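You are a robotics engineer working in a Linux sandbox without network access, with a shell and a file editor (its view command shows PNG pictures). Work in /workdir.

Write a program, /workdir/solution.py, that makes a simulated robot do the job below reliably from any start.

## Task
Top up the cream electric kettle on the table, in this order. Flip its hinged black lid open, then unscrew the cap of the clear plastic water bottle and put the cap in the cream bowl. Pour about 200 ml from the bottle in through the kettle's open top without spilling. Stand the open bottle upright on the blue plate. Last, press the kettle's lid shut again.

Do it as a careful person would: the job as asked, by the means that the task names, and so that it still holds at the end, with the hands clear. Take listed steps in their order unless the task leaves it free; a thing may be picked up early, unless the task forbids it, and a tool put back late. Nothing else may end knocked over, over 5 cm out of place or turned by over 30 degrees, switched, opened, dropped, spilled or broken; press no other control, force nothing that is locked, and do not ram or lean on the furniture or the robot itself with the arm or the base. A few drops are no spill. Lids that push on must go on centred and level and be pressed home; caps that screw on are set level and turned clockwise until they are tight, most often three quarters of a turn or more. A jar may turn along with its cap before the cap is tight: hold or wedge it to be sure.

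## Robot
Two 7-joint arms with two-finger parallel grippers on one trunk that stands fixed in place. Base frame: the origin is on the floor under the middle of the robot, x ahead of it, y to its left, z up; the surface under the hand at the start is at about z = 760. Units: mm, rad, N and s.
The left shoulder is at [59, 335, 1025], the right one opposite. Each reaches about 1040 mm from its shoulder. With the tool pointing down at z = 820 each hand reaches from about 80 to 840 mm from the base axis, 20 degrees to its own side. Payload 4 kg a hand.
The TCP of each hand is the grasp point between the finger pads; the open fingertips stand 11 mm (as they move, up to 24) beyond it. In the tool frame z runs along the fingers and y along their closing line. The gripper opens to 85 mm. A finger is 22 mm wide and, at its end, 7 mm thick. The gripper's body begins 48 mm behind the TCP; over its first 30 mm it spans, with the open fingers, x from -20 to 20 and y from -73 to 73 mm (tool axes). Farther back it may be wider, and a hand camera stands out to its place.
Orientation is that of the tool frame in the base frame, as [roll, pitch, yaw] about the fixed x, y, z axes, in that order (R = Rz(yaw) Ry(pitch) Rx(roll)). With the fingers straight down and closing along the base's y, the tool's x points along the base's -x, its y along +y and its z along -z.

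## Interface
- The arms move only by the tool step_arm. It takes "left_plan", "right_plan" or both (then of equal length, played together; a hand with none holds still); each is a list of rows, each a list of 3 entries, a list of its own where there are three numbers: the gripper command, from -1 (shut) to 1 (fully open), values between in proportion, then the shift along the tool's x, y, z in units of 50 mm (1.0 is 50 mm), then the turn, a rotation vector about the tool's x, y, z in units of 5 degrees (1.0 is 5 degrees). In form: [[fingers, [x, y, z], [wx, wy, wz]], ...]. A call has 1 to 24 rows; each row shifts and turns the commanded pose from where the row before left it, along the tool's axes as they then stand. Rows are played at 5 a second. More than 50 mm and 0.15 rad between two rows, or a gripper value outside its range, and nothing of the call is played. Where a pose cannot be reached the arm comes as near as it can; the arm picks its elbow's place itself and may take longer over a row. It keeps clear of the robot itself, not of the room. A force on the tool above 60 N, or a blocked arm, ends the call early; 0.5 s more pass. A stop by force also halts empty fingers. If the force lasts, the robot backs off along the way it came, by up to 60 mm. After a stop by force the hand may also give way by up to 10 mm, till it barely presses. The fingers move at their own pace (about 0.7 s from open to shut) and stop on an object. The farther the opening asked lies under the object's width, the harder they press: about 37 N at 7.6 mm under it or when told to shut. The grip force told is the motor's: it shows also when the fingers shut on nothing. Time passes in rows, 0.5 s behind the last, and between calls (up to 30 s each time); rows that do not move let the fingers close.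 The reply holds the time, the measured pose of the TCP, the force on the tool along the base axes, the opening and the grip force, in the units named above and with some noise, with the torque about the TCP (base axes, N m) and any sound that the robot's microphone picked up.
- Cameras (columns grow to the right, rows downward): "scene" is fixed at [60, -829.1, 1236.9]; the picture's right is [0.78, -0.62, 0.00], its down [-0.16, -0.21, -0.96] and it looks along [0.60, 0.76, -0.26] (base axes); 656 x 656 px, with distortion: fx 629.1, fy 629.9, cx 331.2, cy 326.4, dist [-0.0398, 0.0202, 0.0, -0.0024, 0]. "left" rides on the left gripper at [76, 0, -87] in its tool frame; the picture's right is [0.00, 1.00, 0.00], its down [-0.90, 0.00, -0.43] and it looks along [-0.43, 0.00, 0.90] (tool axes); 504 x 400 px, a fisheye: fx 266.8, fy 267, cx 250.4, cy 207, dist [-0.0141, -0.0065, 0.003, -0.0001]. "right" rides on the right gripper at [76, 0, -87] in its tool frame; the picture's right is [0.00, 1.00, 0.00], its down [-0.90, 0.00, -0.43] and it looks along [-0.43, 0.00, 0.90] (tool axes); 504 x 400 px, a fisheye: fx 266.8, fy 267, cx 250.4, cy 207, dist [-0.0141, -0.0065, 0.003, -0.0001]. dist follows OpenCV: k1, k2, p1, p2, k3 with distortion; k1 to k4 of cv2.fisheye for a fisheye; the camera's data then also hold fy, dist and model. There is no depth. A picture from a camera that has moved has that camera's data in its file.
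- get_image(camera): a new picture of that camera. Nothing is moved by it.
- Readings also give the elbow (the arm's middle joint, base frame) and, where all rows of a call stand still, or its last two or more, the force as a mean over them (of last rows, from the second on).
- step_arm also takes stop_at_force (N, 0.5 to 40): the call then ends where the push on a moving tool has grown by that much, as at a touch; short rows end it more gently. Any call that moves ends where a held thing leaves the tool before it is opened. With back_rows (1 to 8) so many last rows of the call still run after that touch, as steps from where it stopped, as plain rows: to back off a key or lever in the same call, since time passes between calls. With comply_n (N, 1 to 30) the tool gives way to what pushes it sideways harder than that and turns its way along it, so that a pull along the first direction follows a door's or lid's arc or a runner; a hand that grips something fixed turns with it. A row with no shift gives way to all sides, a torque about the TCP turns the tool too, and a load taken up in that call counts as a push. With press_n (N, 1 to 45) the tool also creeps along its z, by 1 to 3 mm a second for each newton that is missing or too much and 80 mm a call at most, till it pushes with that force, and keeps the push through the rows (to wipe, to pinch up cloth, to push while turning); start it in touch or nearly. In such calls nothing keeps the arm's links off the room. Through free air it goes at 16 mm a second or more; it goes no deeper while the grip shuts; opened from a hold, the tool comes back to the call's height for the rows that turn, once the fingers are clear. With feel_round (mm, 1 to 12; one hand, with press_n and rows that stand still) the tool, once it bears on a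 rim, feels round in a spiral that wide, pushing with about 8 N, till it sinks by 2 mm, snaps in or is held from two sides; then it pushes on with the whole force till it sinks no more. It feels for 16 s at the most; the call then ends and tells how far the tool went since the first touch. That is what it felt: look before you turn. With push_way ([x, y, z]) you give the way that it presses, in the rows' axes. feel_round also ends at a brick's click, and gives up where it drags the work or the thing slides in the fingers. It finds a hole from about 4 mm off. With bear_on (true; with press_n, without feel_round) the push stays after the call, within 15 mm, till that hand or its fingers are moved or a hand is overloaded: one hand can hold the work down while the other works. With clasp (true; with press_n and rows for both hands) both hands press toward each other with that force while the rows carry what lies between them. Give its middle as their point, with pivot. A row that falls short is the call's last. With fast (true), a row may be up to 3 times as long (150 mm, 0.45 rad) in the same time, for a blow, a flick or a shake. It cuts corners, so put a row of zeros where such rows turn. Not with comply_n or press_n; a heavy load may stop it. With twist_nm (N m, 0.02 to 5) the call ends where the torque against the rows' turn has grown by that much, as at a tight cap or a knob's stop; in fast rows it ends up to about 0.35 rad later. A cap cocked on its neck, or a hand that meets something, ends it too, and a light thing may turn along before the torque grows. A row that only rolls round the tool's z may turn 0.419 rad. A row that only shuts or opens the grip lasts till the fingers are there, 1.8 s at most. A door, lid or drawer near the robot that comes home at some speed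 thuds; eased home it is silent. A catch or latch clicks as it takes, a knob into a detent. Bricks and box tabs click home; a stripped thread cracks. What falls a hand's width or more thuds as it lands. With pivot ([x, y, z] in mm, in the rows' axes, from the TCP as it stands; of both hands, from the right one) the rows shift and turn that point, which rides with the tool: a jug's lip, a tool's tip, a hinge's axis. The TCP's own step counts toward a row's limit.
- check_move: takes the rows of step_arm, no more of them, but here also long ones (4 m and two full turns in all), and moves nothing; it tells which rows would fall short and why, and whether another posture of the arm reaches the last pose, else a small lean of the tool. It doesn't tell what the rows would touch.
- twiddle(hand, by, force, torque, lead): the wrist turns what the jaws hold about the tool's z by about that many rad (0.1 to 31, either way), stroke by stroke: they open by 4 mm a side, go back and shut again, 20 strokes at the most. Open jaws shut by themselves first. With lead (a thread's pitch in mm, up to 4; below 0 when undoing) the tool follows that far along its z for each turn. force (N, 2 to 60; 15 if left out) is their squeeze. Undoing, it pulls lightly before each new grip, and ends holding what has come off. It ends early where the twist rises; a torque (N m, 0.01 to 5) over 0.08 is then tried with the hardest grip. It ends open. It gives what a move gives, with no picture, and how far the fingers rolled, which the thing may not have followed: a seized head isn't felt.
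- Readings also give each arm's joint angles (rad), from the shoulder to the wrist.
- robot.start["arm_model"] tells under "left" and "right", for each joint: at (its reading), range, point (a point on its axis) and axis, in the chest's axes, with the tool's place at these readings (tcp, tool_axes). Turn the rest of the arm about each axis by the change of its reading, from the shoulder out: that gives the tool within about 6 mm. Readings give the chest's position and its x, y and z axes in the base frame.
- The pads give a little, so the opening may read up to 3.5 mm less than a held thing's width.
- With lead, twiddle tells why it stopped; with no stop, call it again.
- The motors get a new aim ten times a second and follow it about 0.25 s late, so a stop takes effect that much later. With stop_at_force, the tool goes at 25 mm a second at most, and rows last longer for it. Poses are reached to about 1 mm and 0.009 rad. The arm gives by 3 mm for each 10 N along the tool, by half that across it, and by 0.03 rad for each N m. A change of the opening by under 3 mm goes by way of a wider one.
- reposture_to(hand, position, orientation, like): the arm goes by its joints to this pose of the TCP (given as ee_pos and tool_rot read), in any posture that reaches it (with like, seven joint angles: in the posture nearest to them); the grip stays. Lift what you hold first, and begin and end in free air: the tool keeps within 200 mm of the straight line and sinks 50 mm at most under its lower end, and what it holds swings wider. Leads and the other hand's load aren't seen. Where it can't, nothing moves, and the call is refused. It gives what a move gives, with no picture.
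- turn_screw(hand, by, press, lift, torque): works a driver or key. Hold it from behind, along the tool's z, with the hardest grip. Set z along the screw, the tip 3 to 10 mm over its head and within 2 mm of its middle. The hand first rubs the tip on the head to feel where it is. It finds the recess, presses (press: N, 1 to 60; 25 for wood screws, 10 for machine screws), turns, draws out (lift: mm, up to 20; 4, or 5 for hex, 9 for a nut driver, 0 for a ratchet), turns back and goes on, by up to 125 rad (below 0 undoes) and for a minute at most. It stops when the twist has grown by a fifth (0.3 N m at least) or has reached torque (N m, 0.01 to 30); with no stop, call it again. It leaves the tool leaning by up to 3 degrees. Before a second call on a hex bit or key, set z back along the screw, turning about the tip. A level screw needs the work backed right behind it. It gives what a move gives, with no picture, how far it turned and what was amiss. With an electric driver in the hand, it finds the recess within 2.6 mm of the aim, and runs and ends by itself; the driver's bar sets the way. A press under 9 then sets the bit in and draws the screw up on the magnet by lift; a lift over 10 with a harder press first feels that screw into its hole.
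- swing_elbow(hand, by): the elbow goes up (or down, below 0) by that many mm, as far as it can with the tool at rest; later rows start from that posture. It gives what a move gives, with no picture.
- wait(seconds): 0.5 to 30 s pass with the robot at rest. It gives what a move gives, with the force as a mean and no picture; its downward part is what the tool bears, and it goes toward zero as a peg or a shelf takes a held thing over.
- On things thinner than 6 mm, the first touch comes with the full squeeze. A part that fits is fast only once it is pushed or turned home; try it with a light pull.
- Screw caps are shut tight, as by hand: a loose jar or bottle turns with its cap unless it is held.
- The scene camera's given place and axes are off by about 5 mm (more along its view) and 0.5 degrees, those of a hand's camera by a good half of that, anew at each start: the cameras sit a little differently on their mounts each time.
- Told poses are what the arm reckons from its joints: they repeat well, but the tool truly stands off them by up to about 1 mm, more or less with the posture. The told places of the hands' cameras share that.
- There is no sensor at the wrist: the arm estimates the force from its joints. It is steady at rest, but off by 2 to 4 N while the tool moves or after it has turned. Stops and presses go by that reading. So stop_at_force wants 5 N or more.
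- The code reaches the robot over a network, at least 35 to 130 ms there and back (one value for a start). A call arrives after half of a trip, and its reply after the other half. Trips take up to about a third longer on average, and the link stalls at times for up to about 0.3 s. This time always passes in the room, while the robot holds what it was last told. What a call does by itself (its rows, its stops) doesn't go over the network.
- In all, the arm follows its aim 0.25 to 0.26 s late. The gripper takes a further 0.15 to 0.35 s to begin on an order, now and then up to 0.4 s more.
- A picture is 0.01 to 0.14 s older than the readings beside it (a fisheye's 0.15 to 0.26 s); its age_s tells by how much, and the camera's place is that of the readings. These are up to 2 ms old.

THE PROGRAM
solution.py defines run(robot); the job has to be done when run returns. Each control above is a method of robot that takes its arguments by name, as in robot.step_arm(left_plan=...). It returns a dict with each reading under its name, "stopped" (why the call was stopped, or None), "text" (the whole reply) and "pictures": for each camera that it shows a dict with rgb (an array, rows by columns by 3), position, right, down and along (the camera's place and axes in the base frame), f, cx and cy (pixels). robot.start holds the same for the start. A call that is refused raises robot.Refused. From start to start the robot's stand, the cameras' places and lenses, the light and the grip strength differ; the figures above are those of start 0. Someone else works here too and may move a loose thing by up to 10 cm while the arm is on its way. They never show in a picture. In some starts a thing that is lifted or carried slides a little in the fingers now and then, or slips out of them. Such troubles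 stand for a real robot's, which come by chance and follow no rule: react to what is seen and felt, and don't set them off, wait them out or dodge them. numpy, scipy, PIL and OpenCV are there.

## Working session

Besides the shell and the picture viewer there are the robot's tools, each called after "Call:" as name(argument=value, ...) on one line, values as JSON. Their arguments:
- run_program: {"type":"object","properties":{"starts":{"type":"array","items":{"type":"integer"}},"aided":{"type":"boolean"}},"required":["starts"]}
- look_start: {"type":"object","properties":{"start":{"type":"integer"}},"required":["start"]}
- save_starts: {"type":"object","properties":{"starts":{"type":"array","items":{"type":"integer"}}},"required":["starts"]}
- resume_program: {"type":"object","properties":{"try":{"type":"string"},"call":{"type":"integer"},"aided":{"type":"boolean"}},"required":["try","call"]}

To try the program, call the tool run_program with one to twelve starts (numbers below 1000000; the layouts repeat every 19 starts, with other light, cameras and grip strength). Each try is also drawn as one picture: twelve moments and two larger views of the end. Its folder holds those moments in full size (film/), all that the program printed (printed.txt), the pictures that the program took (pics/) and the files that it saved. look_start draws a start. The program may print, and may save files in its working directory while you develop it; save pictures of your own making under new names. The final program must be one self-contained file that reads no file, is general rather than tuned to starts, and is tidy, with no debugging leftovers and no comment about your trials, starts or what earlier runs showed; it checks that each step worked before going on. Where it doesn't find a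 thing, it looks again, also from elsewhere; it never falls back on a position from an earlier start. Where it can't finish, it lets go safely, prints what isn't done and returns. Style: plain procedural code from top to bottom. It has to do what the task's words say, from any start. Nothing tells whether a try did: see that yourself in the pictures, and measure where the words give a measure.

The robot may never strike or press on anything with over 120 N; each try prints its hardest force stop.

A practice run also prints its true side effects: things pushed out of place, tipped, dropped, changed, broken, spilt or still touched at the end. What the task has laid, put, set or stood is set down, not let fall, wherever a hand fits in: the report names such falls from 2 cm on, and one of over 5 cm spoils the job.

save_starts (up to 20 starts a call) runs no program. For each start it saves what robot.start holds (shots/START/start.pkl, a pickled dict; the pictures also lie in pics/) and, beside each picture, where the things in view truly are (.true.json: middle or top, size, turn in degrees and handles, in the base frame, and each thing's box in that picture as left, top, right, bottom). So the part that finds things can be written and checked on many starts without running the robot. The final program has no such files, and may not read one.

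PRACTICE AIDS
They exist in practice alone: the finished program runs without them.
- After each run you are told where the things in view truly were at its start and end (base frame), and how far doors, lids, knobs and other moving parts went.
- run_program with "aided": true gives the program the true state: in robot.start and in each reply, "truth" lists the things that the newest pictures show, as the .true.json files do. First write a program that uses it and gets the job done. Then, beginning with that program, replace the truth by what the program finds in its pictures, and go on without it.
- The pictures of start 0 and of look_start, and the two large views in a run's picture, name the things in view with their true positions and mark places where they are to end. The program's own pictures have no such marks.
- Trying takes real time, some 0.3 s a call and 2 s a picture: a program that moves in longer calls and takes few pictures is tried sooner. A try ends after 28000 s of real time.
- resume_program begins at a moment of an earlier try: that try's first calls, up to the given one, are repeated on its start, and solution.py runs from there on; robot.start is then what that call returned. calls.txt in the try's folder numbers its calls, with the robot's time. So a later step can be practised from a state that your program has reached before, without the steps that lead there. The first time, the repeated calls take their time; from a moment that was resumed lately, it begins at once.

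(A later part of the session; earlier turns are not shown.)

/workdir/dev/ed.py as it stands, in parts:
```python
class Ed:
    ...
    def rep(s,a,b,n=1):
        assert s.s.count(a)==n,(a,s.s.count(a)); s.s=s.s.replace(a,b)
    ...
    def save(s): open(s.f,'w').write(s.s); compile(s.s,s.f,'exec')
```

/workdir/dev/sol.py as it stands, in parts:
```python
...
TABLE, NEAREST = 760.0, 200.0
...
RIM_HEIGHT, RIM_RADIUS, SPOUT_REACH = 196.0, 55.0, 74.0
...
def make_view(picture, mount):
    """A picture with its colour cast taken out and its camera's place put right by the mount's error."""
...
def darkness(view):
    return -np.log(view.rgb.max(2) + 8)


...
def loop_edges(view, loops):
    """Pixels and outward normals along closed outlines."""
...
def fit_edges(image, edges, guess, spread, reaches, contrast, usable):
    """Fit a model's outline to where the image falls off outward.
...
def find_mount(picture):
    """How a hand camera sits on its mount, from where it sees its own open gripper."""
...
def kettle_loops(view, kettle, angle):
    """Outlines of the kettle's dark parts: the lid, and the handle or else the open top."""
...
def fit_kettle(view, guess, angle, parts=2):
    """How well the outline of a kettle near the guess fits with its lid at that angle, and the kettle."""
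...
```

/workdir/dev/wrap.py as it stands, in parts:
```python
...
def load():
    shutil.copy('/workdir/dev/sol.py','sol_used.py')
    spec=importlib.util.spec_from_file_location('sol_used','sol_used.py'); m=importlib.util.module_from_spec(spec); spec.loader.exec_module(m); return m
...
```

```bash
cd /workdir; sed -n 420,800p dev/sol.py
```

```text
    return middle if fits else None


def place_by_width(view, hull):
    """Where a patch lies if it is as wide as the cap."""
    (left, top), (right, bottom) = hull.min(0) - 0.5, hull.max(0) + 0.5
    sides = np.array([ray(view, [column, (top + bottom) / 2]) for column in (left, right)])
    return view.position + unit(sides.sum(0)) * 2 * CAP_RADIUS / np.linalg.norm(sides[0] - sides[1])


def find_yellow(view, shape, z, slack):
    """Middles of upright yellow things of that shape which lie at about the level z."""
    found = []
    for hull in yellow_patches(view):
        guess = place_by_width(view, hull)
        way = unit(guess - view.position)
        if abs(guess[2] - z) > 10 + slack + 0.25 * abs(view.position[2] - z):
            continue
        if way[2] < -0.3:
            guess = view.position + way * (z - view.position[2]) / way[2]
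        middle = fit_yellow(view, hull, shape, at_height(guess, z), np.array([30, 30, slack]), np.eye(3))
        if middle is not None and middle[0] > NEAREST and all(apart(middle, other) > 25 for other in found):
            found.append(middle)
    return found


def find_bottle(view, capped, floor):
    """The middle of the foot of the bottle standing at that level, or None."""
    shape, height = (SEALED_SHAPE, SEALED_HEIGHT) if capped else (RING_SHAPE, RING_HEIGHT)
    found = find_yellow(view, shape, floor + height, 0.3)
    return at_height(found[0], floor) if found else None


def find_cap(view):
    """The middle of the loose cap, or None."""
    found = find_yellow(view, CAP_SHAPE, TABLE + 10, 2)
    return found[0] if found else None


def find_ring(view, expected, axes):
    """The middle of the open bottle's ring near an expected place, or None."""
    for hull in yellow_patches(view):
        guess = place_by_width(view, hull)
        if np.linalg.norm(guess - expected) < 50:
            ring = fit_yellow(view, hull, RING_SHAPE, guess, 30, axes)
            if ring is not None:
                return ring
    return None


def water_level(view, foot, up):
    """The height of the water in the upright bottle, from where its far wall turns bluish; or None."""
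    away = unit(np.cross(up, np.cross(foot - view.position, up)))
    height, angle = np.meshgrid(np.arange(175, 45, -0.5), np.radians(np.arange(-30, 31, 3)), indexing="ij")
    radius = np.interp(height, PROFILE_HEIGHT, PROFILE_RADIUS)[..., None]
    wall = (foot + height[..., None] * up
            + radius * (np.cos(angle)[..., None] * away + np.sin(angle)[..., None] * np.cross(up, away)))
    tint = np.median(sample(np.clip(blueness(view), -0.1, 0.15), project(view, wall)), axis=1)
    span = 14
    rise = [np.mean(tint[i:i + span]) - np.median(tint[i - span:i]) for i in range(span, len(tint) - span)]
    best = int(np.argmax(rise))
    return height[best + span, 0] if rise[best] > 0.02 else None


# ---------------------------------------------------------------- moving

def pose(job, hand):
    axes = Rotation.from_euler("xyz", job.reading[hand + "_tool_rot"]).as_matrix()
    return np.array(job.reading[hand + "_ee_pos"]), axes


def plan(job, hand, path):
    """The rows that take a hand through a list of poses, one row each."""
    steps = zip([pose(job, hand)] + path, path)
    return {hand + "_plan": [
        [job.fingers[hand], (axes.T @ (goal - position) / 50).tolist(), (twist_between(axes, goal_axes) / 5).tolist()]
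        for (position, axes), (goal, goal_axes) in steps]}


def in_reach(job, hand, path):
    return "fall short" not in job.robot.check_move(**plan(job, hand, path))["text"]


def follow(job, hand, path, step=45, swing=8, touch=None):
    """Lead a hand through a list of poses, by at most so many mm and degrees a row.

    With touch it stops where it meets a push of so many newtons, and tells whether it did.
    """
    while path:
        poses = [pose(job, hand)]
        for goal, goal_axes in path:
            position, axes = poses[-1]
            twist = twist_between(axes, goal_axes)
            count = int(max(np.linalg.norm(goal - position) / step, np.linalg.norm(twist) / swing)) + 1
            poses += [(position + (goal - position) * share, axes @ turn(twist, share))
                      for share in np.arange(1, count + 1) / count]
        now, path = poses[1:25], poses[25:]
        job.reading = job.robot.step_arm(**plan(job, hand, now), **({"stop_at_force": touch} if touch else {}))
        check_holds(job)
        if job.reading["stopped"] and touch:
            return True
        if job.reading["stopped"] or np.linalg.norm(pose(job, hand)[0] - now[-1][0]) > (40 if path else 10):
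            raise Trouble(f"the {hand} hand did not get through: {job.reading['stopped'] or 'out of reach'}")
    return False


def check_holds(job):
    for hand, name in job.held.items():
        if name and job.reading[hand + "_finger_gap"] < 18:
            job.held[hand] = None
            raise Trouble(f"the {name} has left the {hand} hand")


def shift(job, hand, offset, step=20, touch=None):
    position, axes = pose(job, hand)
    return follow(job, hand, [(position + offset, axes)], step, touch=touch)


def route(job, hand, goal, goal_axes):
    """A path over everything on the table to a pose, turning the way round that the wrist allows."""
    position, axes = pose(job, hand)
    roll = LAST_JOINT_SENSE[hand] * np.degrees(job.reading[hand + "_joint angles"][6])
    heading, pitch = heading_and_pitch(axes, bearing(position - SHOULDER[hand]) + roll)
    last_heading, last_pitch = heading_and_pitch(goal_axes, bearing(goal - SHOULDER[hand]))
    hanging = [[heading, 90], [last_heading, 90]] if abs(last_heading - heading) > 45 else []
    corners = np.array([[heading, pitch], *hanging, [last_heading, last_pitch]])
    turned = np.cumsum(np.r_[0, np.linalg.norm(np.diff(corners, axis=0), axis=1) + 1e-6])
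    first, last = (at_height(point, max(point[2], TRAVEL_HEIGHT)) for point in (position, goal))
    count = int(max(turned[-1] / 23, apart(first, last) / 130)) + 1
    path = [eased(hand, first, axes)]
    for share in np.arange(1, count + 1) / count:
        angles = [np.interp(share * turned[-1], turned, corners[:, i]) for i in (0, 1)]
        path.append(eased(hand, first + share * (last - first), tool_axes(*angles)))
    return path + [(goal, goal_axes)]


def travel(job, hand, goal, goal_axes):
    position, axes = pose(job, hand)
    if np.linalg.norm(goal - position) > 4 or np.linalg.norm(twist_between(axes, goal_axes)) > 2:
        follow(job, hand, route(job, hand, goal, goal_axes))


def changeover_pose(up):
    reach, pitch, _ = CHANGEOVER[up]
    position = at_height(SHOULDER["left"], TRAVEL_HEIGHT + 10) + reach * toward(CHANGEOVER_HEADING)
    return position, tool_axes(CHANGEOVER_HEADING, pitch)


def bend_wrist(job, up):
    """Have the left wrist bent up, for work from the side, or down, for work from above."""
    if job.wrist_up != up:
        travel(job, "left", *changeover_pose(not up))
        position, axes = changeover_pose(up)
        job.reading = job.robot.reposture_to(
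            hand="left", position=position.tolist(), orientation=Rotation.from_matrix(axes).as_euler("xyz").tolist(),
            like=CHANGEOVER[up][2])
        if np.linalg.norm(pose(job, "left")[0] - position) > 10:
            raise Trouble("the left arm has not changed its posture")
        job.wrist_up = up


def to_lookout(job, hand, number=0):
    if hand == "left":
        bend_wrist(job, False)
    x, y, heading = LOOKOUTS[hand][number]
    travel(job, hand, np.array([x, y, LOOKOUT_HEIGHT]), tool_axes(heading, LOOKOUT_PITCH))


def set_fingers(job, hand, gap):
    job.fingers[hand] = float(np.clip(gap / 42.5 - 1, -1, 1))
    job.reading = job.robot.step_arm(**{hand + "_plan": [[job.fingers[hand], [0, 0, 0], [0, 0, 0]]]})


def grip(job, hand, name, width, gap=0):
    set_fingers(job, hand, gap)
    if abs(job.reading[hand + "_finger_gap"] - width) > 5:
        set_fingers(job, hand, width + 21)
        raise Trouble(f"the {hand} hand missed the {name}")
    job.held[hand] = name


def release(job, hand, gap):
    job.held[hand] = None
    set_fingers(job, hand, gap)


def lower(job, hand, goal, axes):
    """Lower what a hand holds till it stands; True if that is with the tool at about the goal's height."""
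    if not follow(job, hand, [(goal + np.clip(pose(job, hand)[0][2] - goal[2], 0, 12) * Z, axes)], 12, touch=12):
        for _ in range(2):
            touched = follow(job, hand, [(goal - 16 * Z, axes)], 3, touch=6)
            if not touched or pose(job, hand)[0][2] < goal[2] + 3:
                break
        return touched and pose(job, hand)[0][2] < goal[2] + 6
    return False


# ---------------------------------------------------------------- looking

def look(job, hand):
    job.reading = job.robot.wait(seconds=0.5)
    check_holds(job)
    return make_view(job.robot.get_image(camera=hand)["pictures"][hand], job.mounts[hand])


def spot(job, view, name):
    """Look for a thing in a view. If it is there, note its place and return True."""
    if name == "kettle":
        place = find_kettle(view, job.places.get(name), job.lid)
    elif name == "bottle":
        place = find_bottle(view, job.capped, job.places.get(name, TABLE * Z)[2])
    else:
        place = {"cap": find_cap, "bowl": find_bowl, "plate": find_plate}[name](view)
    if place is None or name == "bowl" and apart(place, job.places["kettle"]) < BOWL_RADIUS:
        return False
    job.places[name] = place
    return True


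def stays(job, view, name, slack):
    """Whether a view shows a thing within the slack of where it was last seen."""
    before = job.places[name]
    return spot(job, view, name) and np.linalg.norm(job.places[name] - before) < slack


def search(job, hand, name):
    """Find a thing from where the hand is, or else from one of its lookouts."""
    if spot(job, look(job, hand), name):
        return
    for number in range(len(LOOKOUTS[hand])):
        to_lookout(job, hand, number)
        if spot(job, look(job, hand), name):
            return
    raise Trouble(f"the {name} is nowhere to be seen")


def close_in(job, hand, name, make_way):
    """Close in on a thing along the poses that make_way gives, with a look before each stage.

    If the thing has been moved meanwhile, the hand draws back and starts anew.
    """
    for _ in range(6):
        planned, way, passed = job.places[name], make_way(job), []
        travel(job, hand, *way[0])
        try:
            for position, axes in way[1:]:
                passed.append(pose(job, hand))
                if not stays(job, look(job, hand), name, 15):
                    break
                follow(job, hand, [(position + at_height(job.places[name] - planned, 0), axes)], 20, 5)
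            else:
                passed = []
                return
        finally:
            follow(job, hand, passed[::-1], 30)
        search(job, hand, name)
    raise Trouble(f"the {name} can't be kept in sight")


def survey(job):
    """Learn how the hand cameras sit, and where the things are."""
    for hand in LOOKOUTS:
        mount = find_mount(job.robot.start["pictures"][hand])
        for number in range(len(LOOKOUTS[hand])):
            if mount is None:
                to_lookout(job, hand, number)
                mount = find_mount(job.robot.get_image(camera=hand)["pictures"][hand])
        if mount is not None:
            job.mounts[hand] = mount
        to_lookout(job, hand)
    for hand, names in (("left", ("kettle",)), ("right", ("bowl", "plate", "bottle"))):
        view = look(job, hand)
        for name in names:
            if not spot(job, view, name):
                search(job, hand, name)
        to_lookout(job, hand)


def room_at(job, point, names):
    """The free space between a point and the nearest of these things."""
    radii = {"kettle": 115, "bowl": BOWL_RADIUS, "plate": PLATE_RADIUS, "bottle": 75}
    return min(apart(point, job.places[name]) - radii[name] for name in names)


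def free_spot(job, near, names, suits=lambda point: True):
    """The nearest spot amid the things on the table that suits and has room from those named."""
    known = np.array([place[:2] for place in job.places.values()] + [job.picked_up_at[:2]])
    for distance in range(0, 300, 10):
        for point in circle(at_height(near, TABLE), distance):
            amid = np.all((point[:2] >= known.min(0) - 40) & (point[:2] <= known.max(0)))
            if amid and room_at(job, point, names) > 40 and suits(point):
                return point
    raise Trouble("there is no free spot on the table")


# ---------------------------------------------------------------- the lid

def knob_way(job):
    bend_wrist(job, False)
    return [knob_pose(job.places["kettle"], job.lid, standoff) for standoff in (105, 48, 13)]


def to_watch(job):
    """Bring the right camera to where it faces the kettle's spout and open lid, high over the bottle."""
    kettle = job.places["kettle"]
    heading = kettle[2] - 15
    travel(job, "right", at_height(kettle, TRAVEL_HEIGHT + 20) - 280 * toward(heading), tool_axes(heading, 40))


def swing_lid(job, angle):
    """Take the lid by its knob, swing it to that angle, let go and see that it stays."""
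    if job.lid_in_doubt:
        to_watch(job)
        job.lid = 0 if find_kettle(look(job, "right"), job.places["kettle"], LID_OPEN) is None else LID_OPEN
    to_lookout(job, "right")
    if job.lid == angle:
        return
    set_fingers(job, "left", 45)
    close_in(job, "left", "kettle", knob_way)
    job.lid_in_doubt = True
    grip(job, "left", "knob", KNOB_WIDTH, KNOB_WIDTH - 10)
    (hinge, axes), (position, tool) = lid_frame(job.places["kettle"], 0), pose(job, "left")
    swing = angle - job.lid - 2 * np.sign(angle - job.lid)
    turns = [turn(axes[:, 1], swing * share) for share in np.sin(np.linspace(0, np.pi / 2, 25)[1:]) ** 2]
    follow(job, "left", [(hinge + matrix @ (position - hinge), matrix @ tool) for matrix in turns])
    pressed = angle > 0 or shift(job, "left", -12 * Z, 2, touch=8)
    job.lid = angle
    release(job, "left", 45)
    follow(job, "left", knob_way(job)[1::-1], 20)
    if not (pressed and stays(job, look(job, "left"), "kettle", 25)):
        raise Trouble("the lid has not stayed " + ("open" if angle else "shut"))
    job.lid_in_doubt = False


def open_lid(job):
    swing_lid(job, LID_OPEN)


def shut_lid(job):
    swing_lid(job, 0)


# ---------------------------------------------------------------- the bottle

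def side_headings(job, foot):
    """Headings along which the level left hand has room at a bottle's place, the best first."""
    def room(heading):
        knuckles, wrist = (foot - behind * toward(heading) for behind in (45, WRIST_BEHIND + 50))
        return min(off_line(job.places["kettle"], knuckles, wrist) - 140,
                   off_line(job.places["bowl"], knuckles, wrist) - 95)

    straight = bearing(foot - SHOULDER["left"])
    headings = [heading for heading in straight + np.arange(-50, 56, 5) if room(heading) > 0]
    return sorted(headings, key=lambda heading: 0.5 * abs(heading - straight) - min(room(heading), 40))


def way_in(point, heading):
    return [(point - behind * toward(heading) + over * Z, tool_axes(heading, pitch))
            for behind, over, pitch in BOTTLE_WAY]


def bottle_way(job):
    bend_wrist(job, True)
    for heading in side_headings(job, job.places["bottle"]):
        way = way_in(job.places["bottle"] + HOLD_HEIGHT * Z, heading)
        if in_reach(job, "left", route(job, "left", *way[0]) + way[1:]):
            return way
    raise Trouble("the bottle is out of reach")


def grip_bottle(job):
    grip(job, "left", "bottle", BOTTLE_WIDTH)
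    job.ring = (RING_HEIGHT - HOLD_HEIGHT) * X


def hold_bottle(job):
    """Take the standing bottle from the side, unless the left hand has it already."""
    if job.held["left"] is None:
        to_lookout(job, "right")
        set_fingers(job, "left", 85)
        close_in(job, "left", "bottle", bottle_way)
```

```bash
cd /workdir; sed -n 800,1146p dev/sol.py
```

```text
        close_in(job, "left", "bottle", bottle_way)
        grip_bottle(job)
        job.picked_up_at = job.places["bottle"]


def see_grasp(job):
    """Note where the open bottle's ring now is in the tool frame, and return the view."""
    for _ in range(3):
        view = look(job, "left")
        position, axes = pose(job, "left")
        ring = find_ring(view, position + axes @ job.ring, axes[:, [1, 2, 0]])
        if ring is not None:
            job.ring = axes.T @ (ring - position)
            return view
    raise Trouble("the bottle's neck is not to be seen")


def slide(job):
    return job.ring - (RING_HEIGHT - HOLD_HEIGHT) * X


def has_slid(job):
    return np.any(np.abs(slide(job)) > SLIDE_LIMITS)


def bottle_axis(job):
    """The way up along the held bottle in the tool frame. Toward the palm it may have shifted as well as leaned."""
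    return unit(job.ring * [1, has_slid(job), 0.5])


def held_bottle(job):
    """The foot of the held bottle and the way up along it."""
    position, axes = pose(job, "left")
    up = axes @ bottle_axis(job)
    return position + axes @ job.ring - RING_HEIGHT * up, up


def left_heading(job):
    return heading_and_pitch(pose(job, "left")[1])[0]


def bottle_pose(job, mouth, heading, tilt=0):
    """The left tool's pose that has the bottle's mouth at a point, tilted to the left of the heading."""
    up = bottle_axis(job)
    axes = turn(toward(heading), -tilt) @ tool_axes(heading, 0) @ turn(np.cross(up, X), np.degrees(1))
    return mouth - axes @ (job.ring + (BOTTLE_HEIGHT - RING_HEIGHT) * up), axes


def carrying_path(job, goal, heading):
    """A low path for the upright bottle that ends with its foot at the goal."""
    foot, height = held_bottle(job)[0], max(goal[2], TABLE + CARRY_HEIGHT)
    for name, radius, top in (("plate", PLATE_RADIUS, PLATE_HEIGHT), ("bowl", BOWL_RADIUS, BOWL_HEIGHT)):
        if off_line(job.places[name], foot, goal) < radius + 45:
            height = max(height, TABLE + top + CARRY_HEIGHT)
    feet = [(at_height(foot, height), left_heading(job)), (at_height(goal, height), heading), (goal, heading)]
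    return [bottle_pose(job, point + BOTTLE_HEIGHT * Z, way) for point, way in feet]


def carry_over(job, goal):
    """Carry the upright bottle to just over a place."""
    for heading in side_headings(job, goal):
        path = carrying_path(job, goal + CARRY_HEIGHT * Z, heading)
        if in_reach(job, "left", path + [bottle_pose(job, goal + BOTTLE_HEIGHT * Z, heading)]):
            follow(job, "left", path, 20, 4)
            return
    raise Trouble("the place for the bottle is out of reach")


def lower_bottle(job, goal):
    """Lower the bottle onto a place under it; True if it stands there."""
    if not job.capped:
        see_grasp(job)
    job.places["bottle"] = goal
    return lower(job, "left", *bottle_pose(job, goal + BOTTLE_HEIGHT * Z, left_heading(job)))


def leave_bottle(job):
    release(job, "left", 85)
    follow(job, "left", way_in(pose(job, "left")[0], left_heading(job))[-2:0:-1], 15, 5)


def grip_anew(job):
    """Stand the bottle on the table under it, and grip it again where it should be held."""
    if not lower_bottle(job, at_height(held_bottle(job)[0], TABLE)):
        raise Trouble("the bottle does not stand on the table")
    release(job, "left", 85)
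    for _ in range(2):
        if not stays(job, look(job, "left"), "bottle", 30):
            raise Trouble("the bottle is no longer between the fingers")
        follow(job, "left", way_in(job.places["bottle"] + HOLD_HEIGHT * Z, left_heading(job))[-1:], 5, 2)
    grip_bottle(job)


def move_bottle(job, goal):
    carry_over(job, goal)
    if not lower_bottle(job, goal):
        raise Trouble("the bottle does not stand on the table")


def put_bottle_down(job):
    if job.held["left"] == "bottle":
        foot = held_bottle(job)[0]
        if foot[2] > job.places["bottle"][2] + 5 or apart(foot, job.places["bottle"]) > 10:
            move_bottle(job, free_spot(job, job.picked_up_at, ("kettle", "bowl", "plate")))
        leave_bottle(job)


# ---------------------------------------------------------------- the cap

def cap_way(job):
    top = job.places["bottle"] + CAP_TOP * Z
    return [(top + over * Z, leaned("right", top + over * Z, tool_axes(-90, 90))) for over in (100, 45, 9)]


def cap_in_reach(foot):
    return wrist_distance("right", foot + (CAP_TOP + 45) * Z, tool_axes(0, 90)) < WRIST_REACH


def unscrew_cap(job):
    if not job.capped:
        return
    hold_bottle(job)
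    if not cap_in_reach(job.places["bottle"]):
        move_bottle(job, free_spot(job, job.places["bottle"], ("kettle", "bowl", "plate"),
                                   lambda point: cap_in_reach(point + 10 * unit(point - SHOULDER["right"]))))
    set_fingers(job, "right", 45)
    close_in(job, "right", "bottle", cap_way)
    for _ in range(3):
        job.reading = job.robot.twiddle(hand="right", by=-12, force=25, lead=-3, torque=2.0)
        if "come off" in job.reading["text"]:
            break
    else:
        raise Trouble("the cap has not come off")
    job.fingers["right"], job.held["right"] = -1.0, "cap"
    try:
        shift(job, "right", 40 * Z, 10)
    finally:
        expected = job.places["bottle"] + RING_HEIGHT * Z
        ring = find_ring(look(job, "left"), expected, np.eye(3))
        job.capped = ring is None or abs(ring[2] - expected[2]) > 6
    if job.capped:
        raise Trouble("the bottle's neck is not free")


def way_down(place, heights):
    """Poses of the right hand at these heights over a place."""
    heading = min(bearing(place - SHOULDER["right"]) + 150, 170)
    points = [at_height(place, TABLE + height) for height in heights]
    return [(point, leaned("right", point, tool_axes(heading, 90))) for point in points]


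def pick_up_cap(job):
    set_fingers(job, "right", 60)
    close_in(job, "right", "cap", lambda job: way_down(job.places["cap"], (240, 130, 70, 50)))
    shift(job, "right", at_height(np.zeros(2), job.places["cap"][2] + 17 - pose(job, "right")[0][2]), 4, touch=6)
    grip(job, "right", "cap", 2 * CAP_RADIUS)


def lay_cap(job, floor):
    """Lay the cap down on what is under it at that height, and rise; True if it was laid."""
    position, axes = pose(job, "right")
    laid = lower(job, "right", at_height(position, floor + 23), axes)
    if laid:
        release(job, "right", 42)
    follow(job, "right", [(at_height(position, TABLE + 200), axes)], 25)
    return laid


def cap_in_bowl(job):
    search(job, "right", "bowl")
    search(job, "right", "cap")
    return apart(job.places["cap"], job.places["bowl"]) < BOWL_RADIUS - 20


def put_cap_in_bowl(job):
    if job.held["right"] is None:
        if cap_in_bowl(job):
            return
        pick_up_cap(job)
    for _ in range(3):
        close_in(job, "right", "bowl", lambda job: way_down(job.places["bowl"], (260, 160, 100)))
        if lay_cap(job, TABLE + BOWL_FLOOR):
            break
    if job.held["right"] or not cap_in_bowl(job):
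        raise Trouble("the cap is not in the bowl")


# ---------------------------------------------------------------- pouring

def pour_pose(job, heading, tilt):
    short, over = (np.interp(tilt, POUR_TILT, table) for table in (POUR_SHORT, POUR_OVER))
    mouth = at_height(job.places["kettle"], TABLE + RIM_HEIGHT + over) - short * toward(heading + 90)
    return bottle_pose(job, mouth, heading, tilt)


def tip(job, heading, start, end, swing):
    tilts = np.linspace(start, end, int(abs(end - start) / swing) + 2)[1:]
    follow(job, "left", [pour_pose(job, heading, tilt) for tilt in tilts])


def watch_kettle(job):
    for _ in range(3):
        to_watch(job)
        if stays(job, look(job, "right"), "kettle", 50):
            return
        search(job, "right", "kettle")
    raise Trouble("the open kettle can't be kept in sight")


def come_to_kettle(job):
    """Carry the bottle up beside the kettle's spout, and return the hand's heading there."""
    for offset in (0, 10, -10, 20, -20, 30, -30, 40):
        heading = job.places["kettle"][2] - 90 + offset
        foot = at_height(job.places["kettle"], TABLE + CARRY_HEIGHT)
        path = carrying_path(job, foot - POUR_SHORT[0] * toward(heading + 90), heading)
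        if in_reach(job, "left", path + [pour_pose(job, heading, tilt) for tilt in POUR_TILT]):
            follow(job, "left", path, 20, 4)
            return heading
    raise Trouble("the kettle is out of reach")


def water_left(job):
    for _ in range(4):
        view = see_grasp(job)
        if has_slid(job):
            grip_anew(job)
        elif (level := water_level(view, *held_bottle(job))) is not None:
            return volume_upright(level)
    raise Trouble("the water's level is not to be seen")


def ready_to_pour(job):
    return not has_slid(job) and stays(job, look(job, "right"), "kettle", 15)


def pour_down_to(job, heading, volume, goal):
    """Tip the bottle over the kettle till about the goal is left in it; False if a last look forbids it."""
    onset, last = tilt_keeping(volume), tilt_keeping(goal - POUR_LAG_ML)
    dry = min(onset - 14, 62)
    try:
        tip(job, heading, 0, dry, 4)
        see_grasp(job)
        if not ready_to_pour(job):
            return False
        tip(job, heading, dry, onset - 3, 2)
        tip(job, heading, onset - 3, last, 0.7)
        job.reading = job.robot.wait(seconds=4.5)
        return True
    finally:
        if job.held["left"]:
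            tip(job, heading, np.degrees(np.arccos(np.clip(held_bottle(job)[1][2], -1, 1))), 0, 4)


def pour(job):
    for _ in range(4):
        hold_bottle(job)
        watch_kettle(job)
        heading = come_to_kettle(job)
        for _ in range(3):
            volume = water_left(job)
            job.full = job.full or volume
            if job.full - volume > POUR_ML - 20:
                print(f"Poured about {job.full - volume:.0f} ml.")
                return
            if not (ready_to_pour(job) and pour_down_to(job, heading, volume, job.full - POUR_ML)):
                break
    raise Trouble("too little has been poured")


def on_plate(job):
    return apart(job.places["bottle"], job.places["plate"]) < PLATE_RADIUS - 55


def stand_bottle(job):
    to_lookout(job, "right")
    search(job, "right", "plate")
    if job.held["left"] is None:
        search(job, "left", "bottle")
        if on_plate(job):
            return
        hold_bottle(job)
    for _ in range(4):
        see_grasp(job)
        carry_over(job, job.places["plate"] + PLATE_FLOOR * Z)
        if stays(job, look(job, "right"), "plate", 15):
            if lower_bottle(job, job.places["plate"] + PLATE_FLOOR * Z):
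                leave_bottle(job)
                break
        search(job, "right", "plate")
    if job.held["left"] or not (spot(job, look(job, "left"), "bottle") and on_plate(job)):
        raise Trouble("the bottle does not stand on the plate")


# ---------------------------------------------------------------- the job

def draw_back(job):
    """Let go of the lid, and take the hands that carry nothing back to their places of rest."""
    if job.held["right"] is None:
        to_lookout(job, "right")
    if job.held["left"] != "bottle":
        release(job, "left", 85)
        position, axes = pose(job, "left")
        if job.wrist_up and position[2] < TABLE + HOLD_HEIGHT + 50:
            leave_bottle(job)
        elif not job.wrist_up and position[2] < TRAVEL_HEIGHT - 60:
            shift(job, "left", -50 * axes[:, 2])
        to_lookout(job, "left")


def put_cap_down(job):
    if job.held["right"]:
        place = free_spot(job, job.places["bowl"], ("kettle", "bowl", "plate", "bottle"))
        travel(job, "right", *way_down(place, [260])[0])
        follow(job, "right", way_down(place, [100]), 25, touch=12)
        lay_cap(job, TABLE)


def attempt(job, step):
    try:
        step(job)
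        return True
    except (Trouble, job.robot.Refused) as trouble:
        print("Trouble:", trouble)
        return False


def run(robot):
    job = SimpleNamespace(
        robot=robot, reading=robot.start, mounts={hand: np.zeros(6) for hand in LOOKOUTS},
        fingers={hand: 1.0 for hand in LOOKOUTS}, held={hand: None for hand in LOOKOUTS},
        wrist_up=False, places={}, lid=0, lid_in_doubt=False, capped=True,
        picked_up_at=None, ring=None, full=None)
    steps = [("find the things", survey), ("open the kettle's lid", open_lid), ("unscrew the cap", unscrew_cap),
             ("put the cap in the bowl", put_cap_in_bowl), ("pour the water", pour),
             ("stand the bottle on the plate", stand_bottle), ("press the lid shut", shut_lid),
             ("clear the hands", draw_back)]
    for number, (_, step) in enumerate(steps):
        for _ in range(3):
            if attempt(job, step):
                break
            attempt(job, draw_back)
        else:
            for way_out in (put_cap_down, draw_back, put_bottle_down, draw_back):
                attempt(job, way_out)
            print("Not done:", "; ".join(name for name, _ in steps[number:]))
            return
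    print("The kettle is topped up.")
```

```bash
cd /workdir; cat dev/wrap.py; cat solution.py; cat dev/t10.py; cat dev/t7.py; cat dev/brief.sh; ls runs | tail -30
```

```text
"""dev wrapper: logging, no-flow switch"""
import sys,time,pickle,inspect,importlib.util,os,shutil
import numpy as np
np.set_printoptions(precision=1,suppress=True,linewidth=220)
def load():
    shutil.copy('/workdir/dev/sol.py','sol_used.py')
    spec=importlib.util.spec_from_file_location('sol_used','sol_used.py'); m=importlib.util.module_from_spec(spec); spec.loader.exec_module(m); return m
class Proxy:
    def __init__(s,robot,sol,scene):
        s._r=robot; s.start=robot.start; s.Refused=robot.Refused; s.n=0; s.t=0; s.pic=0; s.truth={}; s.sol=sol; s.scene=scene; s.last=robot.start; s.log=open('log.txt','w'); s.ms=[]
        s.note(robot.start)
    def say(s,*a): print(*a,file=s.log,flush=True)
    def note(s,r):
        for t in r.get('truth') or []:
            c=np.array(t['centre']); o=s.truth.get(t['name'])
            if o is not None and np.linalg.norm(np.array(o['centre'])-c)>2.5: s.say('      TRUTH moved',t['name'],o['centre'],'->',t['centre'],'yaw',t.get('yaw'),'tilt',t.get('tilt'),'now',t.get('now'))
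            if o is None or np.linalg.norm(np.array(o['centre'])-c)>2.5: s.truth[t['name']]=t
    def __getattr__(s,name):
        f=getattr(s._r,name)
        def g(**k):
            r=f(**k); s.n+=1
            st=[x.function for x in inspect.stack(0)[1:] if 'sol_used' in x.filename and x.function not in('run','attempt','follow','look','travel')][:3][::-1]
            if name=='get_image':
                s.pic+=1
                pickle.dump(dict(pic=r['pictures'][k['camera']],truth=r.get('truth'),r={a:b for a,b in s.last.items() if a!='pictures'},stack=st),open('v%03d_%s.pkl'%(s.n,k['camera'][0]),'wb'))
                s.say('%d   pic v%03d_%s'%(s.n,s.n,k['camera'][0]),'/'.join(st)); s.note(r)
            elif name=='check_move':
                if 'short' in r['text']: s.say(s.n,'  check:',r['text'][:140])
            else:
                s.last=r; s.t=r['t']
                ex=[l for l in r['text'].split('\n') if not l.startswith(('left_','right_','t:','chest','left joints','right joints','stopped'))]
                h='left' if 'left_plan' in k or k.get('hand')=='left' else 'right' if name!='wait' else None
                if h: s.say(s.n,'t=%.1f'%r['t'],'/'.join(st),h[0].upper(),len(k.get(h+'_plan',[])),'p',np.array(r[h+'_ee_pos']),'F',np.array(r[h+'_wrist_force']),'gap',r[h+'_finger_gap'],'el',np.round(r[h+'_elbow']).astype(int),'q',np.array(r[h+"_joint angles"]),(r['stopped'] or '')[:90],str(ex)[:200] if ex else '')
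                elif ex or r['stopped']: s.say(s.n,'wait',r['stopped'],ex)
            return r
        return g
def run(robot,flow=False,scene=False,patch=None):
    sol=load(); P=Proxy(robot,sol,scene)
    pickle.dump({k:v for k,v in robot.start.items()},open('start.pkl','wb'))
    def wrap(name,show):
        f=getattr(sol,name)
        def g(*a,**k):
            o=f(*a,**k)
            if name!='fit_kettle' or o[0]>0.45: P.say('      ',name,show(o,*a))
            return o
        setattr(sol,name,g)
    wrap('spot',lambda o,job,v,n:'%s %s %s'%(n,job.places.get(n) if o else 'NOT FOUND',job.lid if n=='kettle' else ''))
    wrap('fit_kettle',lambda o,*a:'%s share %.2f'%(o[1],o[0]))
    wrap('see_grasp',lambda o,job:job.ring)
    wrap('water_level',lambda o,*a:o)
    wrap('find_mount',lambda o,*a:o)
    wrap('find_ring',lambda o,*a:o)
    wrap('attempt',lambda o,job,step:'%s %s'%(step.__name__,o))
    if not flow:
        real=sol.water_left; st={'poured':0}
        sol.tilt_keeping=lambda v: 66 if v>350 else 68
        f=sol.pour_down_to
        def pd(job,heading,volume,goal):
            o=f(job,heading,volume,goal)
            if o: st['poured']=200
            return o
        calls=[]; tp=sol.tip
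        def tip(*a): calls.append(1); tp(*a)
        sol.tip=tip; sol.pour_down_to=pd; sol.water_left=lambda job: real(job)-st['poured']
    if patch: patch(sol,P)
    t=time.time()
    try: sol.run(P)
    finally: print('real %.0f s'%(time.time()-t))
import sys; sys.path.insert(0,'/workdir/dev')
import wrap
def run(robot): wrap.run(robot,flow=False)
import sys,time; sys.path.insert(0,'/workdir/dev')
from sol import *; import pickle,sol,glob,collections
np.set_printoptions(precision=2,suppress=True,linewidth=200)
def L(f): return pickle.load(open(f,'rb'))
R=collections.defaultdict(list)
for d in sorted(glob.glob(sys.argv[1])):
    s=L(d+'/start.pkl'); M={h:find_mount(s['pictures'][h]) for h in('left','right')}; T={}
    for f in sorted(glob.glob(d+'/v*.pkl')):
        p=L(f); T.update({t['name']:t for t in p['truth']}); h='left' if f.endswith('_l.pkl') else 'right'; st='/'.join(p['stack'])
        if not('lid' in st or 'kettle' in st or 'ready' in st or st=='survey' and h=='left'): continue
        lid=T['electric kettle lid']; k=np.array([lid['pivot'][0],lid['pivot'][1]-62,90.]); a=82 if lid['now']>40 else 0
        v=make_view(p['pic'],M[h]); above=v.position[2]>TABLE+RIM_HEIGHT+100
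        sh,o=fit_kettle(v,k,a,1+above); R[(st,a,int(round(p['r'][h+'_ee_pos'][2],-1)) if a==0 else 0)].append(np.r_[o-k,sh])
for k,v in R.items(): v=np.array(v); print(k,len(v),'mean',v.mean(0),'sd',v.std(0),'min share %.2f'%v[:,3].min())
import sys; sys.path.insert(0,'/workdir/dev')
from sol import *; import sol
from scipy.spatial import cKDTree
np.set_printoptions(precision=0,suppress=True,linewidth=200)
# kettle surface, at origin, handle +y
P=[]
for h in np.arange(0,199,2.):
    r=78-(78-60)*h/196
    a=np.radians(np.arange(0,360,2.)); d=np.abs((np.degrees(a)-270+180)%360-180)
    rr=r+np.clip(1-d/35,0,1)*np.clip((h-150)/46,0,1)*19
    P.append(np.c_[rr*np.cos(a),rr*np.sin(a),np.full_like(a,760+h)])
K=cKDTree(np.concatenate(P))
G=[]
for z,y0,y1,x in [(19,31,38,11),(10,31,38,11),(0,31,38,11),(-10,31,40,11),(-20,31,47,13),(-30,31,56,14),(-40,30,64,17),(-50,0,66,20),(-60,0,66,20),(-80,0,62,35),(-100,0,45,40),(-140,0,45,45),(-200,0,48,48)]:
    for sx in np.linspace(-x,x,5):
        for y in np.linspace(y0,y1,4):
            G+=[(sx,y,z),(sx,-y,z)]
G=np.array(G)
def run(T,S,O):
    sol.POUR_TILT,sol.POUR_SHORT,sol.POUR_OVER=T,S,O
    ts=np.arange(0,92,5); print('tilt      ',ts)
    for slide,dz in((0,0),(8,-6),(16,-8),(-5,6)):
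        job=SimpleNamespace(ring=np.array([90.-slide,0,0]),up=X,places={'kettle':np.array([0,0,90.])}); a=[];b=[]
        for t in ts:
            p,ax=pour_pose(job,0,t); foot=p+ax@job.ring-200*ax[:,0]
            B=np.concatenate([circle(foot+h*ax[:,0],np.interp(h,PROFILE_HEIGHT,PROFILE_RADIUS)+1,ax[:,[1,2,0]]) for h in np.arange(0,214,4)])
            a.append(K.query(p+(G-[0,0,dz])@ax.T)[0].min()); b.append(K.query(B)[0].min())
        print('hand',slide,np.array(a))
    print('bottle ',np.array(b))
run(POUR_TILT,POUR_SHORT,POUR_OVER)
#!/bin/bash
grep "see_grasp \[\|water_level\|NOT FOUND\|TRUTH moved \(water\|side\|cereal\)\|attempt.*False\|check:\|put_bottle_down\|move_bottle\|hold_bottle/grip" $1/log.txt | sed 's/ el \[.*q \[[^]]*\]//; s/TRUTH moved water bottle.*->/  B/; s/now None//; s/^ *//' | cut -c1-150
004_start0
005_start0
006_start0
007_start1
008_start1
009_start0
010_start0
010_start1
011_start2
011_start4
011_start6
012_start2
012_start6
012_start7
012_start8
013_start6
013_start9
014_start10
014_start11
014_start12
014_start13
014_start14
014_start15
014_start16
014_start17
014_start18
014_start19
014_start3
014_start5
015_start5
```

```bash
cd /workdir; python3 dev/t10.py 'runs/014*'; python3 dev/t7.py; ls runs/015_start5 | head
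```

```text
('survey', 0, 1200) 12 mean [-2.71  0.09 -1.46  0.84] sd [0.91 0.91 0.34 0.03] min share 0.78
('open_lid/swing_lid/close_in', 0, 1090) 12 mean [-0.41  0.11 -0.05  0.81] sd [0.78 0.75 0.1  0.03] min share 0.78
('open_lid/swing_lid/close_in', 0, 1030) 12 mean [-0.21  0.06  0.04  0.77] sd [0.67 0.68 0.1  0.03] min share 0.72
('open_lid/swing_lid', 82, 0) 12 mean [-0.22  0.81  0.05  0.97] sd [0.54 0.72 0.03 0.02] min share 0.95
('pour/watch_kettle', 82, 0) 17 mean [ 0.68  5.98 -0.45  0.99] sd [0.87 1.71 0.18 0.  ] min share 0.98
('pour/ready_to_pour', 82, 0) 12 mean [ 0.71  5.61 -0.45  0.99] sd [0.92 1.74 0.18 0.  ] min share 0.98
('pour/pour_down_to/ready_to_pour', 82, 0) 12 mean [ 1.12  5.18 -0.06  0.87] sd [0.94 1.72 0.16 0.01] min share 0.85
('shut_lid/swing_lid/close_in', 82, 0) 24 mean [-0.08  0.89  0.04  0.95] sd [0.51 0.71 0.03 0.04] min share 0.86
('shut_lid/swing_lid', 0, 1090) 12 mean [-0.94  0.57 -0.6   0.8 ] sd [0.73 0.83 0.25 0.02] min share 0.76
tilt       [ 0  5 10 15 20 25 30 35 40 45 50 55 60 65 70 75 80 85 90]
hand 0 [26. 29. 30. 31. 32. 32. 33. 31. 29. 28. 24. 21. 23. 24. 25. 28. 32. 36. 39.]
hand 8 [24. 27. 27. 26. 26. 26. 26. 24. 21. 19. 16. 13. 14. 16. 17. 20. 24. 28. 31.]
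hand 16 [25. 26. 24. 23. 22. 21. 21. 18. 15. 13.  9.  7.  8.  9.  9. 12. 16. 20. 23.]
hand -5 [28. 31. 33. 34. 36. 37. 38. 37. 36. 33. 29. 25. 27. 29. 30. 33. 37. 41. 44.]
bottle  [41. 47. 42. 37. 34. 32. 31. 27. 24. 21. 21. 22. 20. 18. 16. 15. 15. 15. 14.]
a.pkl
b.pkl
c0.pkl
c1.pkl
c2.pkl
c3.pkl
calls.txt
d.pkl
e.pkl
film
```

```bash
cd /workdir; cat > dev/t11.py <<'EOF'
import sys,time; sys.path.insert(0,'/workdir/dev')
from sol import *; import pickle,sol,glob,collections
np.set_printoptions(precision=2,suppress=True,linewidth=200)
def L(f): return pickle.load(open(f,'rb'))
V=[]
for d in sorted(glob.glob(sys.argv[1])):
    s=L(d+'/start.pkl'); M={h:find_mount(s['pictures'][h]) for h in('left','right')}; T={}
    for f in sorted(glob.glob(d+'/v*.pkl')):
        p=L(f); T.update({t['name']:t for t in p['truth']}); h='left' if f.endswith('_l.pkl') else 'right'; st='/'.join(p['stack'])
        if not('lid' in st or 'kettle' in st or 'ready' in st or st=='survey' and h=='left'): continue
        lid=T['electric kettle lid']; k=np.array([lid['pivot'][0],lid['pivot'][1]-62,90.]); a=82 if lid['now']>40 else 0
        V.append((make_view(p['pic'],M[h]),k,a,(st,a,int(round(p['r'][h+'_ee_pos'][2],-1)) if a==0 else 0)))
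le=sol.loop_edges
for b,rad,ln in ((0.8,58,103.8),(1.0,58.5,104.3),(1.2,58.5,104.5)):
    def e(view,loops):
        p,n=le(view,loops); return p-b*n,n
    sol.loop_edges=e; sol.LID_RADIUS=rad; sol.LID_LENGTH=ln
    R=collections.defaultdict(list)
    for v,k,a,key in V:
        above=v.position[2]>TABLE+RIM_HEIGHT+100
        sh,o=fit_kettle(v,k,a,1+above); R[key].append(np.r_[o-k,sh])
    print(b,rad,ln)
    for k,v in R.items(): v=np.array(v); print('  ',k,len(v),'mean',v.mean(0),'sd',v.std(0),'min share %.2f'%v[:,3].min())
EOF
python3 dev/t11.py 'runs/014*'
```

```text
0.8 58 103.8
   ('survey', 0, 1200) 12 mean [-4.95  1.21 -1.11  0.82] sd [0.95 1.05 0.29 0.03] min share 0.78
   ('open_lid/swing_lid/close_in', 0, 1090) 12 mean [-0.42  0.83 -0.03  0.82] sd [0.79 0.72 0.14 0.02] min share 0.78
   ('open_lid/swing_lid/close_in', 0, 1030) 12 mean [-0.2   0.56  0.19  0.78] sd [0.68 0.69 0.29 0.04] min share 0.67
   ('open_lid/swing_lid', 82, 0) 12 mean [-0.24  3.55  0.04  0.97] sd [0.54 0.69 0.03 0.02] min share 0.95
   ('pour/watch_kettle', 82, 0) 17 mean [-0.58  1.13 -0.69  0.99] sd [0.81 0.98 0.18 0.  ] min share 0.99
   ('pour/ready_to_pour', 82, 0) 12 mean [-0.53  0.82 -0.68  0.99] sd [0.88 0.99 0.18 0.  ] min share 0.99
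   ('pour/pour_down_to/ready_to_pour', 82, 0) 12 mean [-0.24  0.86 -0.48  0.87] sd [0.87 1.04 0.2  0.01] min share 0.85
   ('shut_lid/swing_lid/close_in', 82, 0) 24 mean [-0.07  3.12  0.04  0.95] sd [0.52 0.89 0.04 0.04] min share 0.86
   ('shut_lid/swing_lid', 0, 1090) 12 mean [-0.93  1.29 -0.59  0.81] sd [0.74 0.81 0.31 0.03] min share 0.78
1.0 58.5 104.3
   ('survey', 0, 1200) 12 mean [-4.59  1.05 -1.17  0.83] sd [0.95 1.06 0.26 0.03] min share 0.79
   ('open_lid/swing_lid/close_in', 0, 1090) 12 mean [-0.41  0.35  0.31  0.78] sd [0.78 0.71 0.18 0.02] min share 0.73
   ('open_lid/swing_lid/close_in', 0, 1030) 12 mean [-0.2   0.13  0.33  0.71] sd [0.67 0.68 0.39 0.04] min share 0.65
   ('open_lid/swing_lid', 82, 0) 12 mean [-0.23  2.29  0.04  0.97] sd [0.54 0.69 0.03 0.02] min share 0.95
   ('pour/watch_kettle', 82, 0) 17 mean [-0.62  0.83 -0.66  0.99] sd [0.82 1.09 0.19 0.  ] min share 0.98
   ('pour/ready_to_pour', 82, 0) 12 mean [-0.57  0.53 -0.65  0.99] sd [0.88 1.12 0.19 0.  ] min share 0.99
   ('pour/pour_down_to/ready_to_pour', 82, 0) 12 mean [-0.34  0.65 -0.5   0.86] sd [0.89 1.2  0.2  0.02] min share 0.83
   ('shut_lid/swing_lid/close_in', 82, 0) 24 mean [-0.08  1.98  0.04  0.95] sd [0.51 0.81 0.04 0.04] min share 0.86
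   ('shut_lid/swing_lid', 0, 1090) 12 mean [-0.93  0.84 -0.4   0.79] sd [0.74 0.83 0.34 0.03] min share 0.75
1.2 58.5 104.5
   ('survey', 0, 1200) 12 mean [-5.16  1.39 -1.03  0.81] sd [1.01 1.12 0.25 0.03] min share 0.76
   ('open_lid/swing_lid/close_in', 0, 1090) 12 mean [-0.4   0.54  0.38  0.74] sd [0.78 0.65 0.32 0.03] min share 0.70
   ('open_lid/swing_lid/close_in', 0, 1030) 12 mean [-0.2   0.25  0.39  0.67] sd [0.67 0.69 0.43 0.03] min share 0.63
   ('open_lid/swing_lid', 82, 0) 12 mean [-0.23  2.85  0.05  0.97] sd [0.54 0.69 0.03 0.02] min share 0.95
   ('pour/watch_kettle', 82, 0) 17 mean [-0.87 -0.19 -0.71  0.99] sd [0.87 1.5  0.19 0.  ] min share 0.98
   ('pour/ready_to_pour', 82, 0) 12 mean [-0.82 -0.5  -0.71  0.99] sd [0.92 1.49 0.19 0.  ] min share 0.99
   ('pour/pour_down_to/ready_to_pour', 82, 0) 12 mean [-0.64 -0.55 -0.56  0.86] sd [0.96 1.63 0.2  0.02] min share 0.83
   ('shut_lid/swing_lid/close_in', 82, 0) 24 mean [-0.07  2.45  0.04  0.95] sd [0.52 0.87 0.04 0.04] min share 0.86
   ('shut_lid/swing_lid', 0, 1090) 12 mean [-0.93  1.05 -0.5   0.76] sd [0.74 0.8  0.4  0.04] min share 0.68
```

```bash
cd /workdir/dev; cat > /tmp/e.py <<'EOF'
import sys; sys.path.insert(0,'/workdir/dev')
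from ed import Ed
e=Ed()
e.rep('''    def edges(trial):
        return loop_edges(view, [loop + trial[3] * Z for loop in kettle_loops(view, trial, angle)[:parts]])

    spread = np.array([10, 10, 8, 0.3] if parts > 1 else [10, 10, 0.3, 3])
    kettle, share, seen = fit_edges(darkness(view), edges, np.append(guess, 0), spread,
''','''    # The lid alone tells its distance by its size, which the picture's blur takes a pixel off.
    spread, blur = ([10, 10, 8, 0.3], 0) if parts > 1 else ([10, 10, 0.3, 3], 1)

    def edges(trial):
        pixels, normals = loop_edges(view, [loop + trial[3] * Z for loop in kettle_loops(view, trial, angle)[:parts]])
        return pixels - blur * normals, normals

    kettle, share, seen = fit_edges(darkness(view), edges, np.append(guess, 0), np.array(spread),
''')
e.rep('''- view.position))

    # The lid alone''','''- view.position))
    # The lid alone''')
e.save()
EOF
cat ed.py; python3 /tmp/e.py; cd ..; python3 dev/t10.py 'runs/014*'
```

```text
class Ed:
    def __init__(s,f='/workdir/dev/sol.py'): s.f=f; s.s=open(f).read()
    def rep(s,a,b,n=1):
        assert s.s.count(a)==n,(a,s.s.count(a)); s.s=s.s.replace(a,b)
    def between(s,a,b,new):
        i=s.s.index(a); j=s.s.index(b,i) if b else len(s.s); s.s=s.s[:i]+new+s.s[j:]
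    def save(s): open(s.f,'w').write(s.s); compile(s.s,s.f,'exec')
('survey', 0, 1200) 12 mean [-2.71  0.09 -1.46  0.84] sd [0.91 0.91 0.34 0.03] min share 0.78
('open_lid/swing_lid/close_in', 0, 1090) 12 mean [-0.41  0.11 -0.05  0.81] sd [0.78 0.75 0.1  0.03] min share 0.78
('open_lid/swing_lid/close_in', 0, 1030) 12 mean [-0.21  0.06  0.04  0.77] sd [0.67 0.68 0.1  0.03] min share 0.72
('open_lid/swing_lid', 82, 0) 12 mean [-0.25  4.23  0.04  0.97] sd [0.55 0.69 0.03 0.02] min share 0.95
('pour/watch_kettle', 82, 0) 17 mean [ 0.68  5.98 -0.45  0.99] sd [0.87 1.71 0.18 0.  ] min share 0.98
('pour/ready_to_pour', 82, 0) 12 mean [ 0.71  5.61 -0.45  0.99] sd [0.92 1.74 0.18 0.  ] min share 0.98
('pour/pour_down_to/ready_to_pour', 82, 0) 12 mean [ 1.12  5.18 -0.06  0.87] sd [0.94 1.72 0.16 0.01] min share 0.85
('shut_lid/swing_lid/close_in', 82, 0) 24 mean [-0.07  3.67  0.04  0.95] sd [0.52 0.99 0.04 0.04] min share 0.86
('shut_lid/swing_lid', 0, 1090) 12 mean [-0.94  0.57 -0.6   0.8 ] sd [0.73 0.83 0.25 0.02] min share 0.76
```

```bash
cd /workdir/dev; cat > /tmp/e.py <<'EOF'
import sys; sys.path.insert(0,'/workdir/dev')
from ed import Ed
e=Ed()
e.rep('''    # The lid alone tells its distance by its size, which the picture's blur takes a pixel off.
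    spread, blur = ([10, 10, 8, 0.3], 0) if parts > 1 else ([10, 10, 0.3, 3], 1)
''','''    spread = np.array([10, 10, 8, 0.3] if parts > 1 else [10, 10, 0.3, 3])
    # The whole open kettle is seen from afar, where blur takes about a pixel off a dark outline.
    blur = 0.9 if angle and parts > 1 else 0
''')
e.rep("np.append(guess, 0), np.array(spread),","np.append(guess, 0), spread,")
e.save()
EOF
python3 /tmp/e.py; cd ..; python3 dev/t10.py 'runs/014*'
```

```text
('survey', 0, 1200) 12 mean [-2.71  0.09 -1.46  0.84] sd [0.91 0.91 0.34 0.03] min share 0.78
('open_lid/swing_lid/close_in', 0, 1090) 12 mean [-0.41  0.11 -0.05  0.81] sd [0.78 0.75 0.1  0.03] min share 0.78
('open_lid/swing_lid/close_in', 0, 1030) 12 mean [-0.21  0.06  0.04  0.77] sd [0.67 0.68 0.1  0.03] min share 0.72
('open_lid/swing_lid', 82, 0) 12 mean [-0.22  0.81  0.05  0.97] sd [0.54 0.72 0.03 0.02] min share 0.95
('pour/watch_kettle', 82, 0) 17 mean [-0.7   0.71 -0.73  0.99] sd [0.83 1.12 0.19 0.  ] min share 0.98
('pour/ready_to_pour', 82, 0) 12 mean [-0.64  0.43 -0.73  0.99] sd [0.89 1.12 0.19 0.  ] min share 0.99
('pour/pour_down_to/ready_to_pour', 82, 0) 12 mean [-0.38  0.44 -0.56  0.86] sd [0.91 1.24 0.22 0.01] min share 0.84
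('shut_lid/swing_lid/close_in', 82, 0) 24 mean [-0.08  0.89  0.04  0.95] sd [0.51 0.71 0.03 0.04] min share 0.86
('shut_lid/swing_lid', 0, 1090) 12 mean [-0.94  0.57 -0.6   0.8 ] sd [0.73 0.83 0.25 0.02] min share 0.76
```

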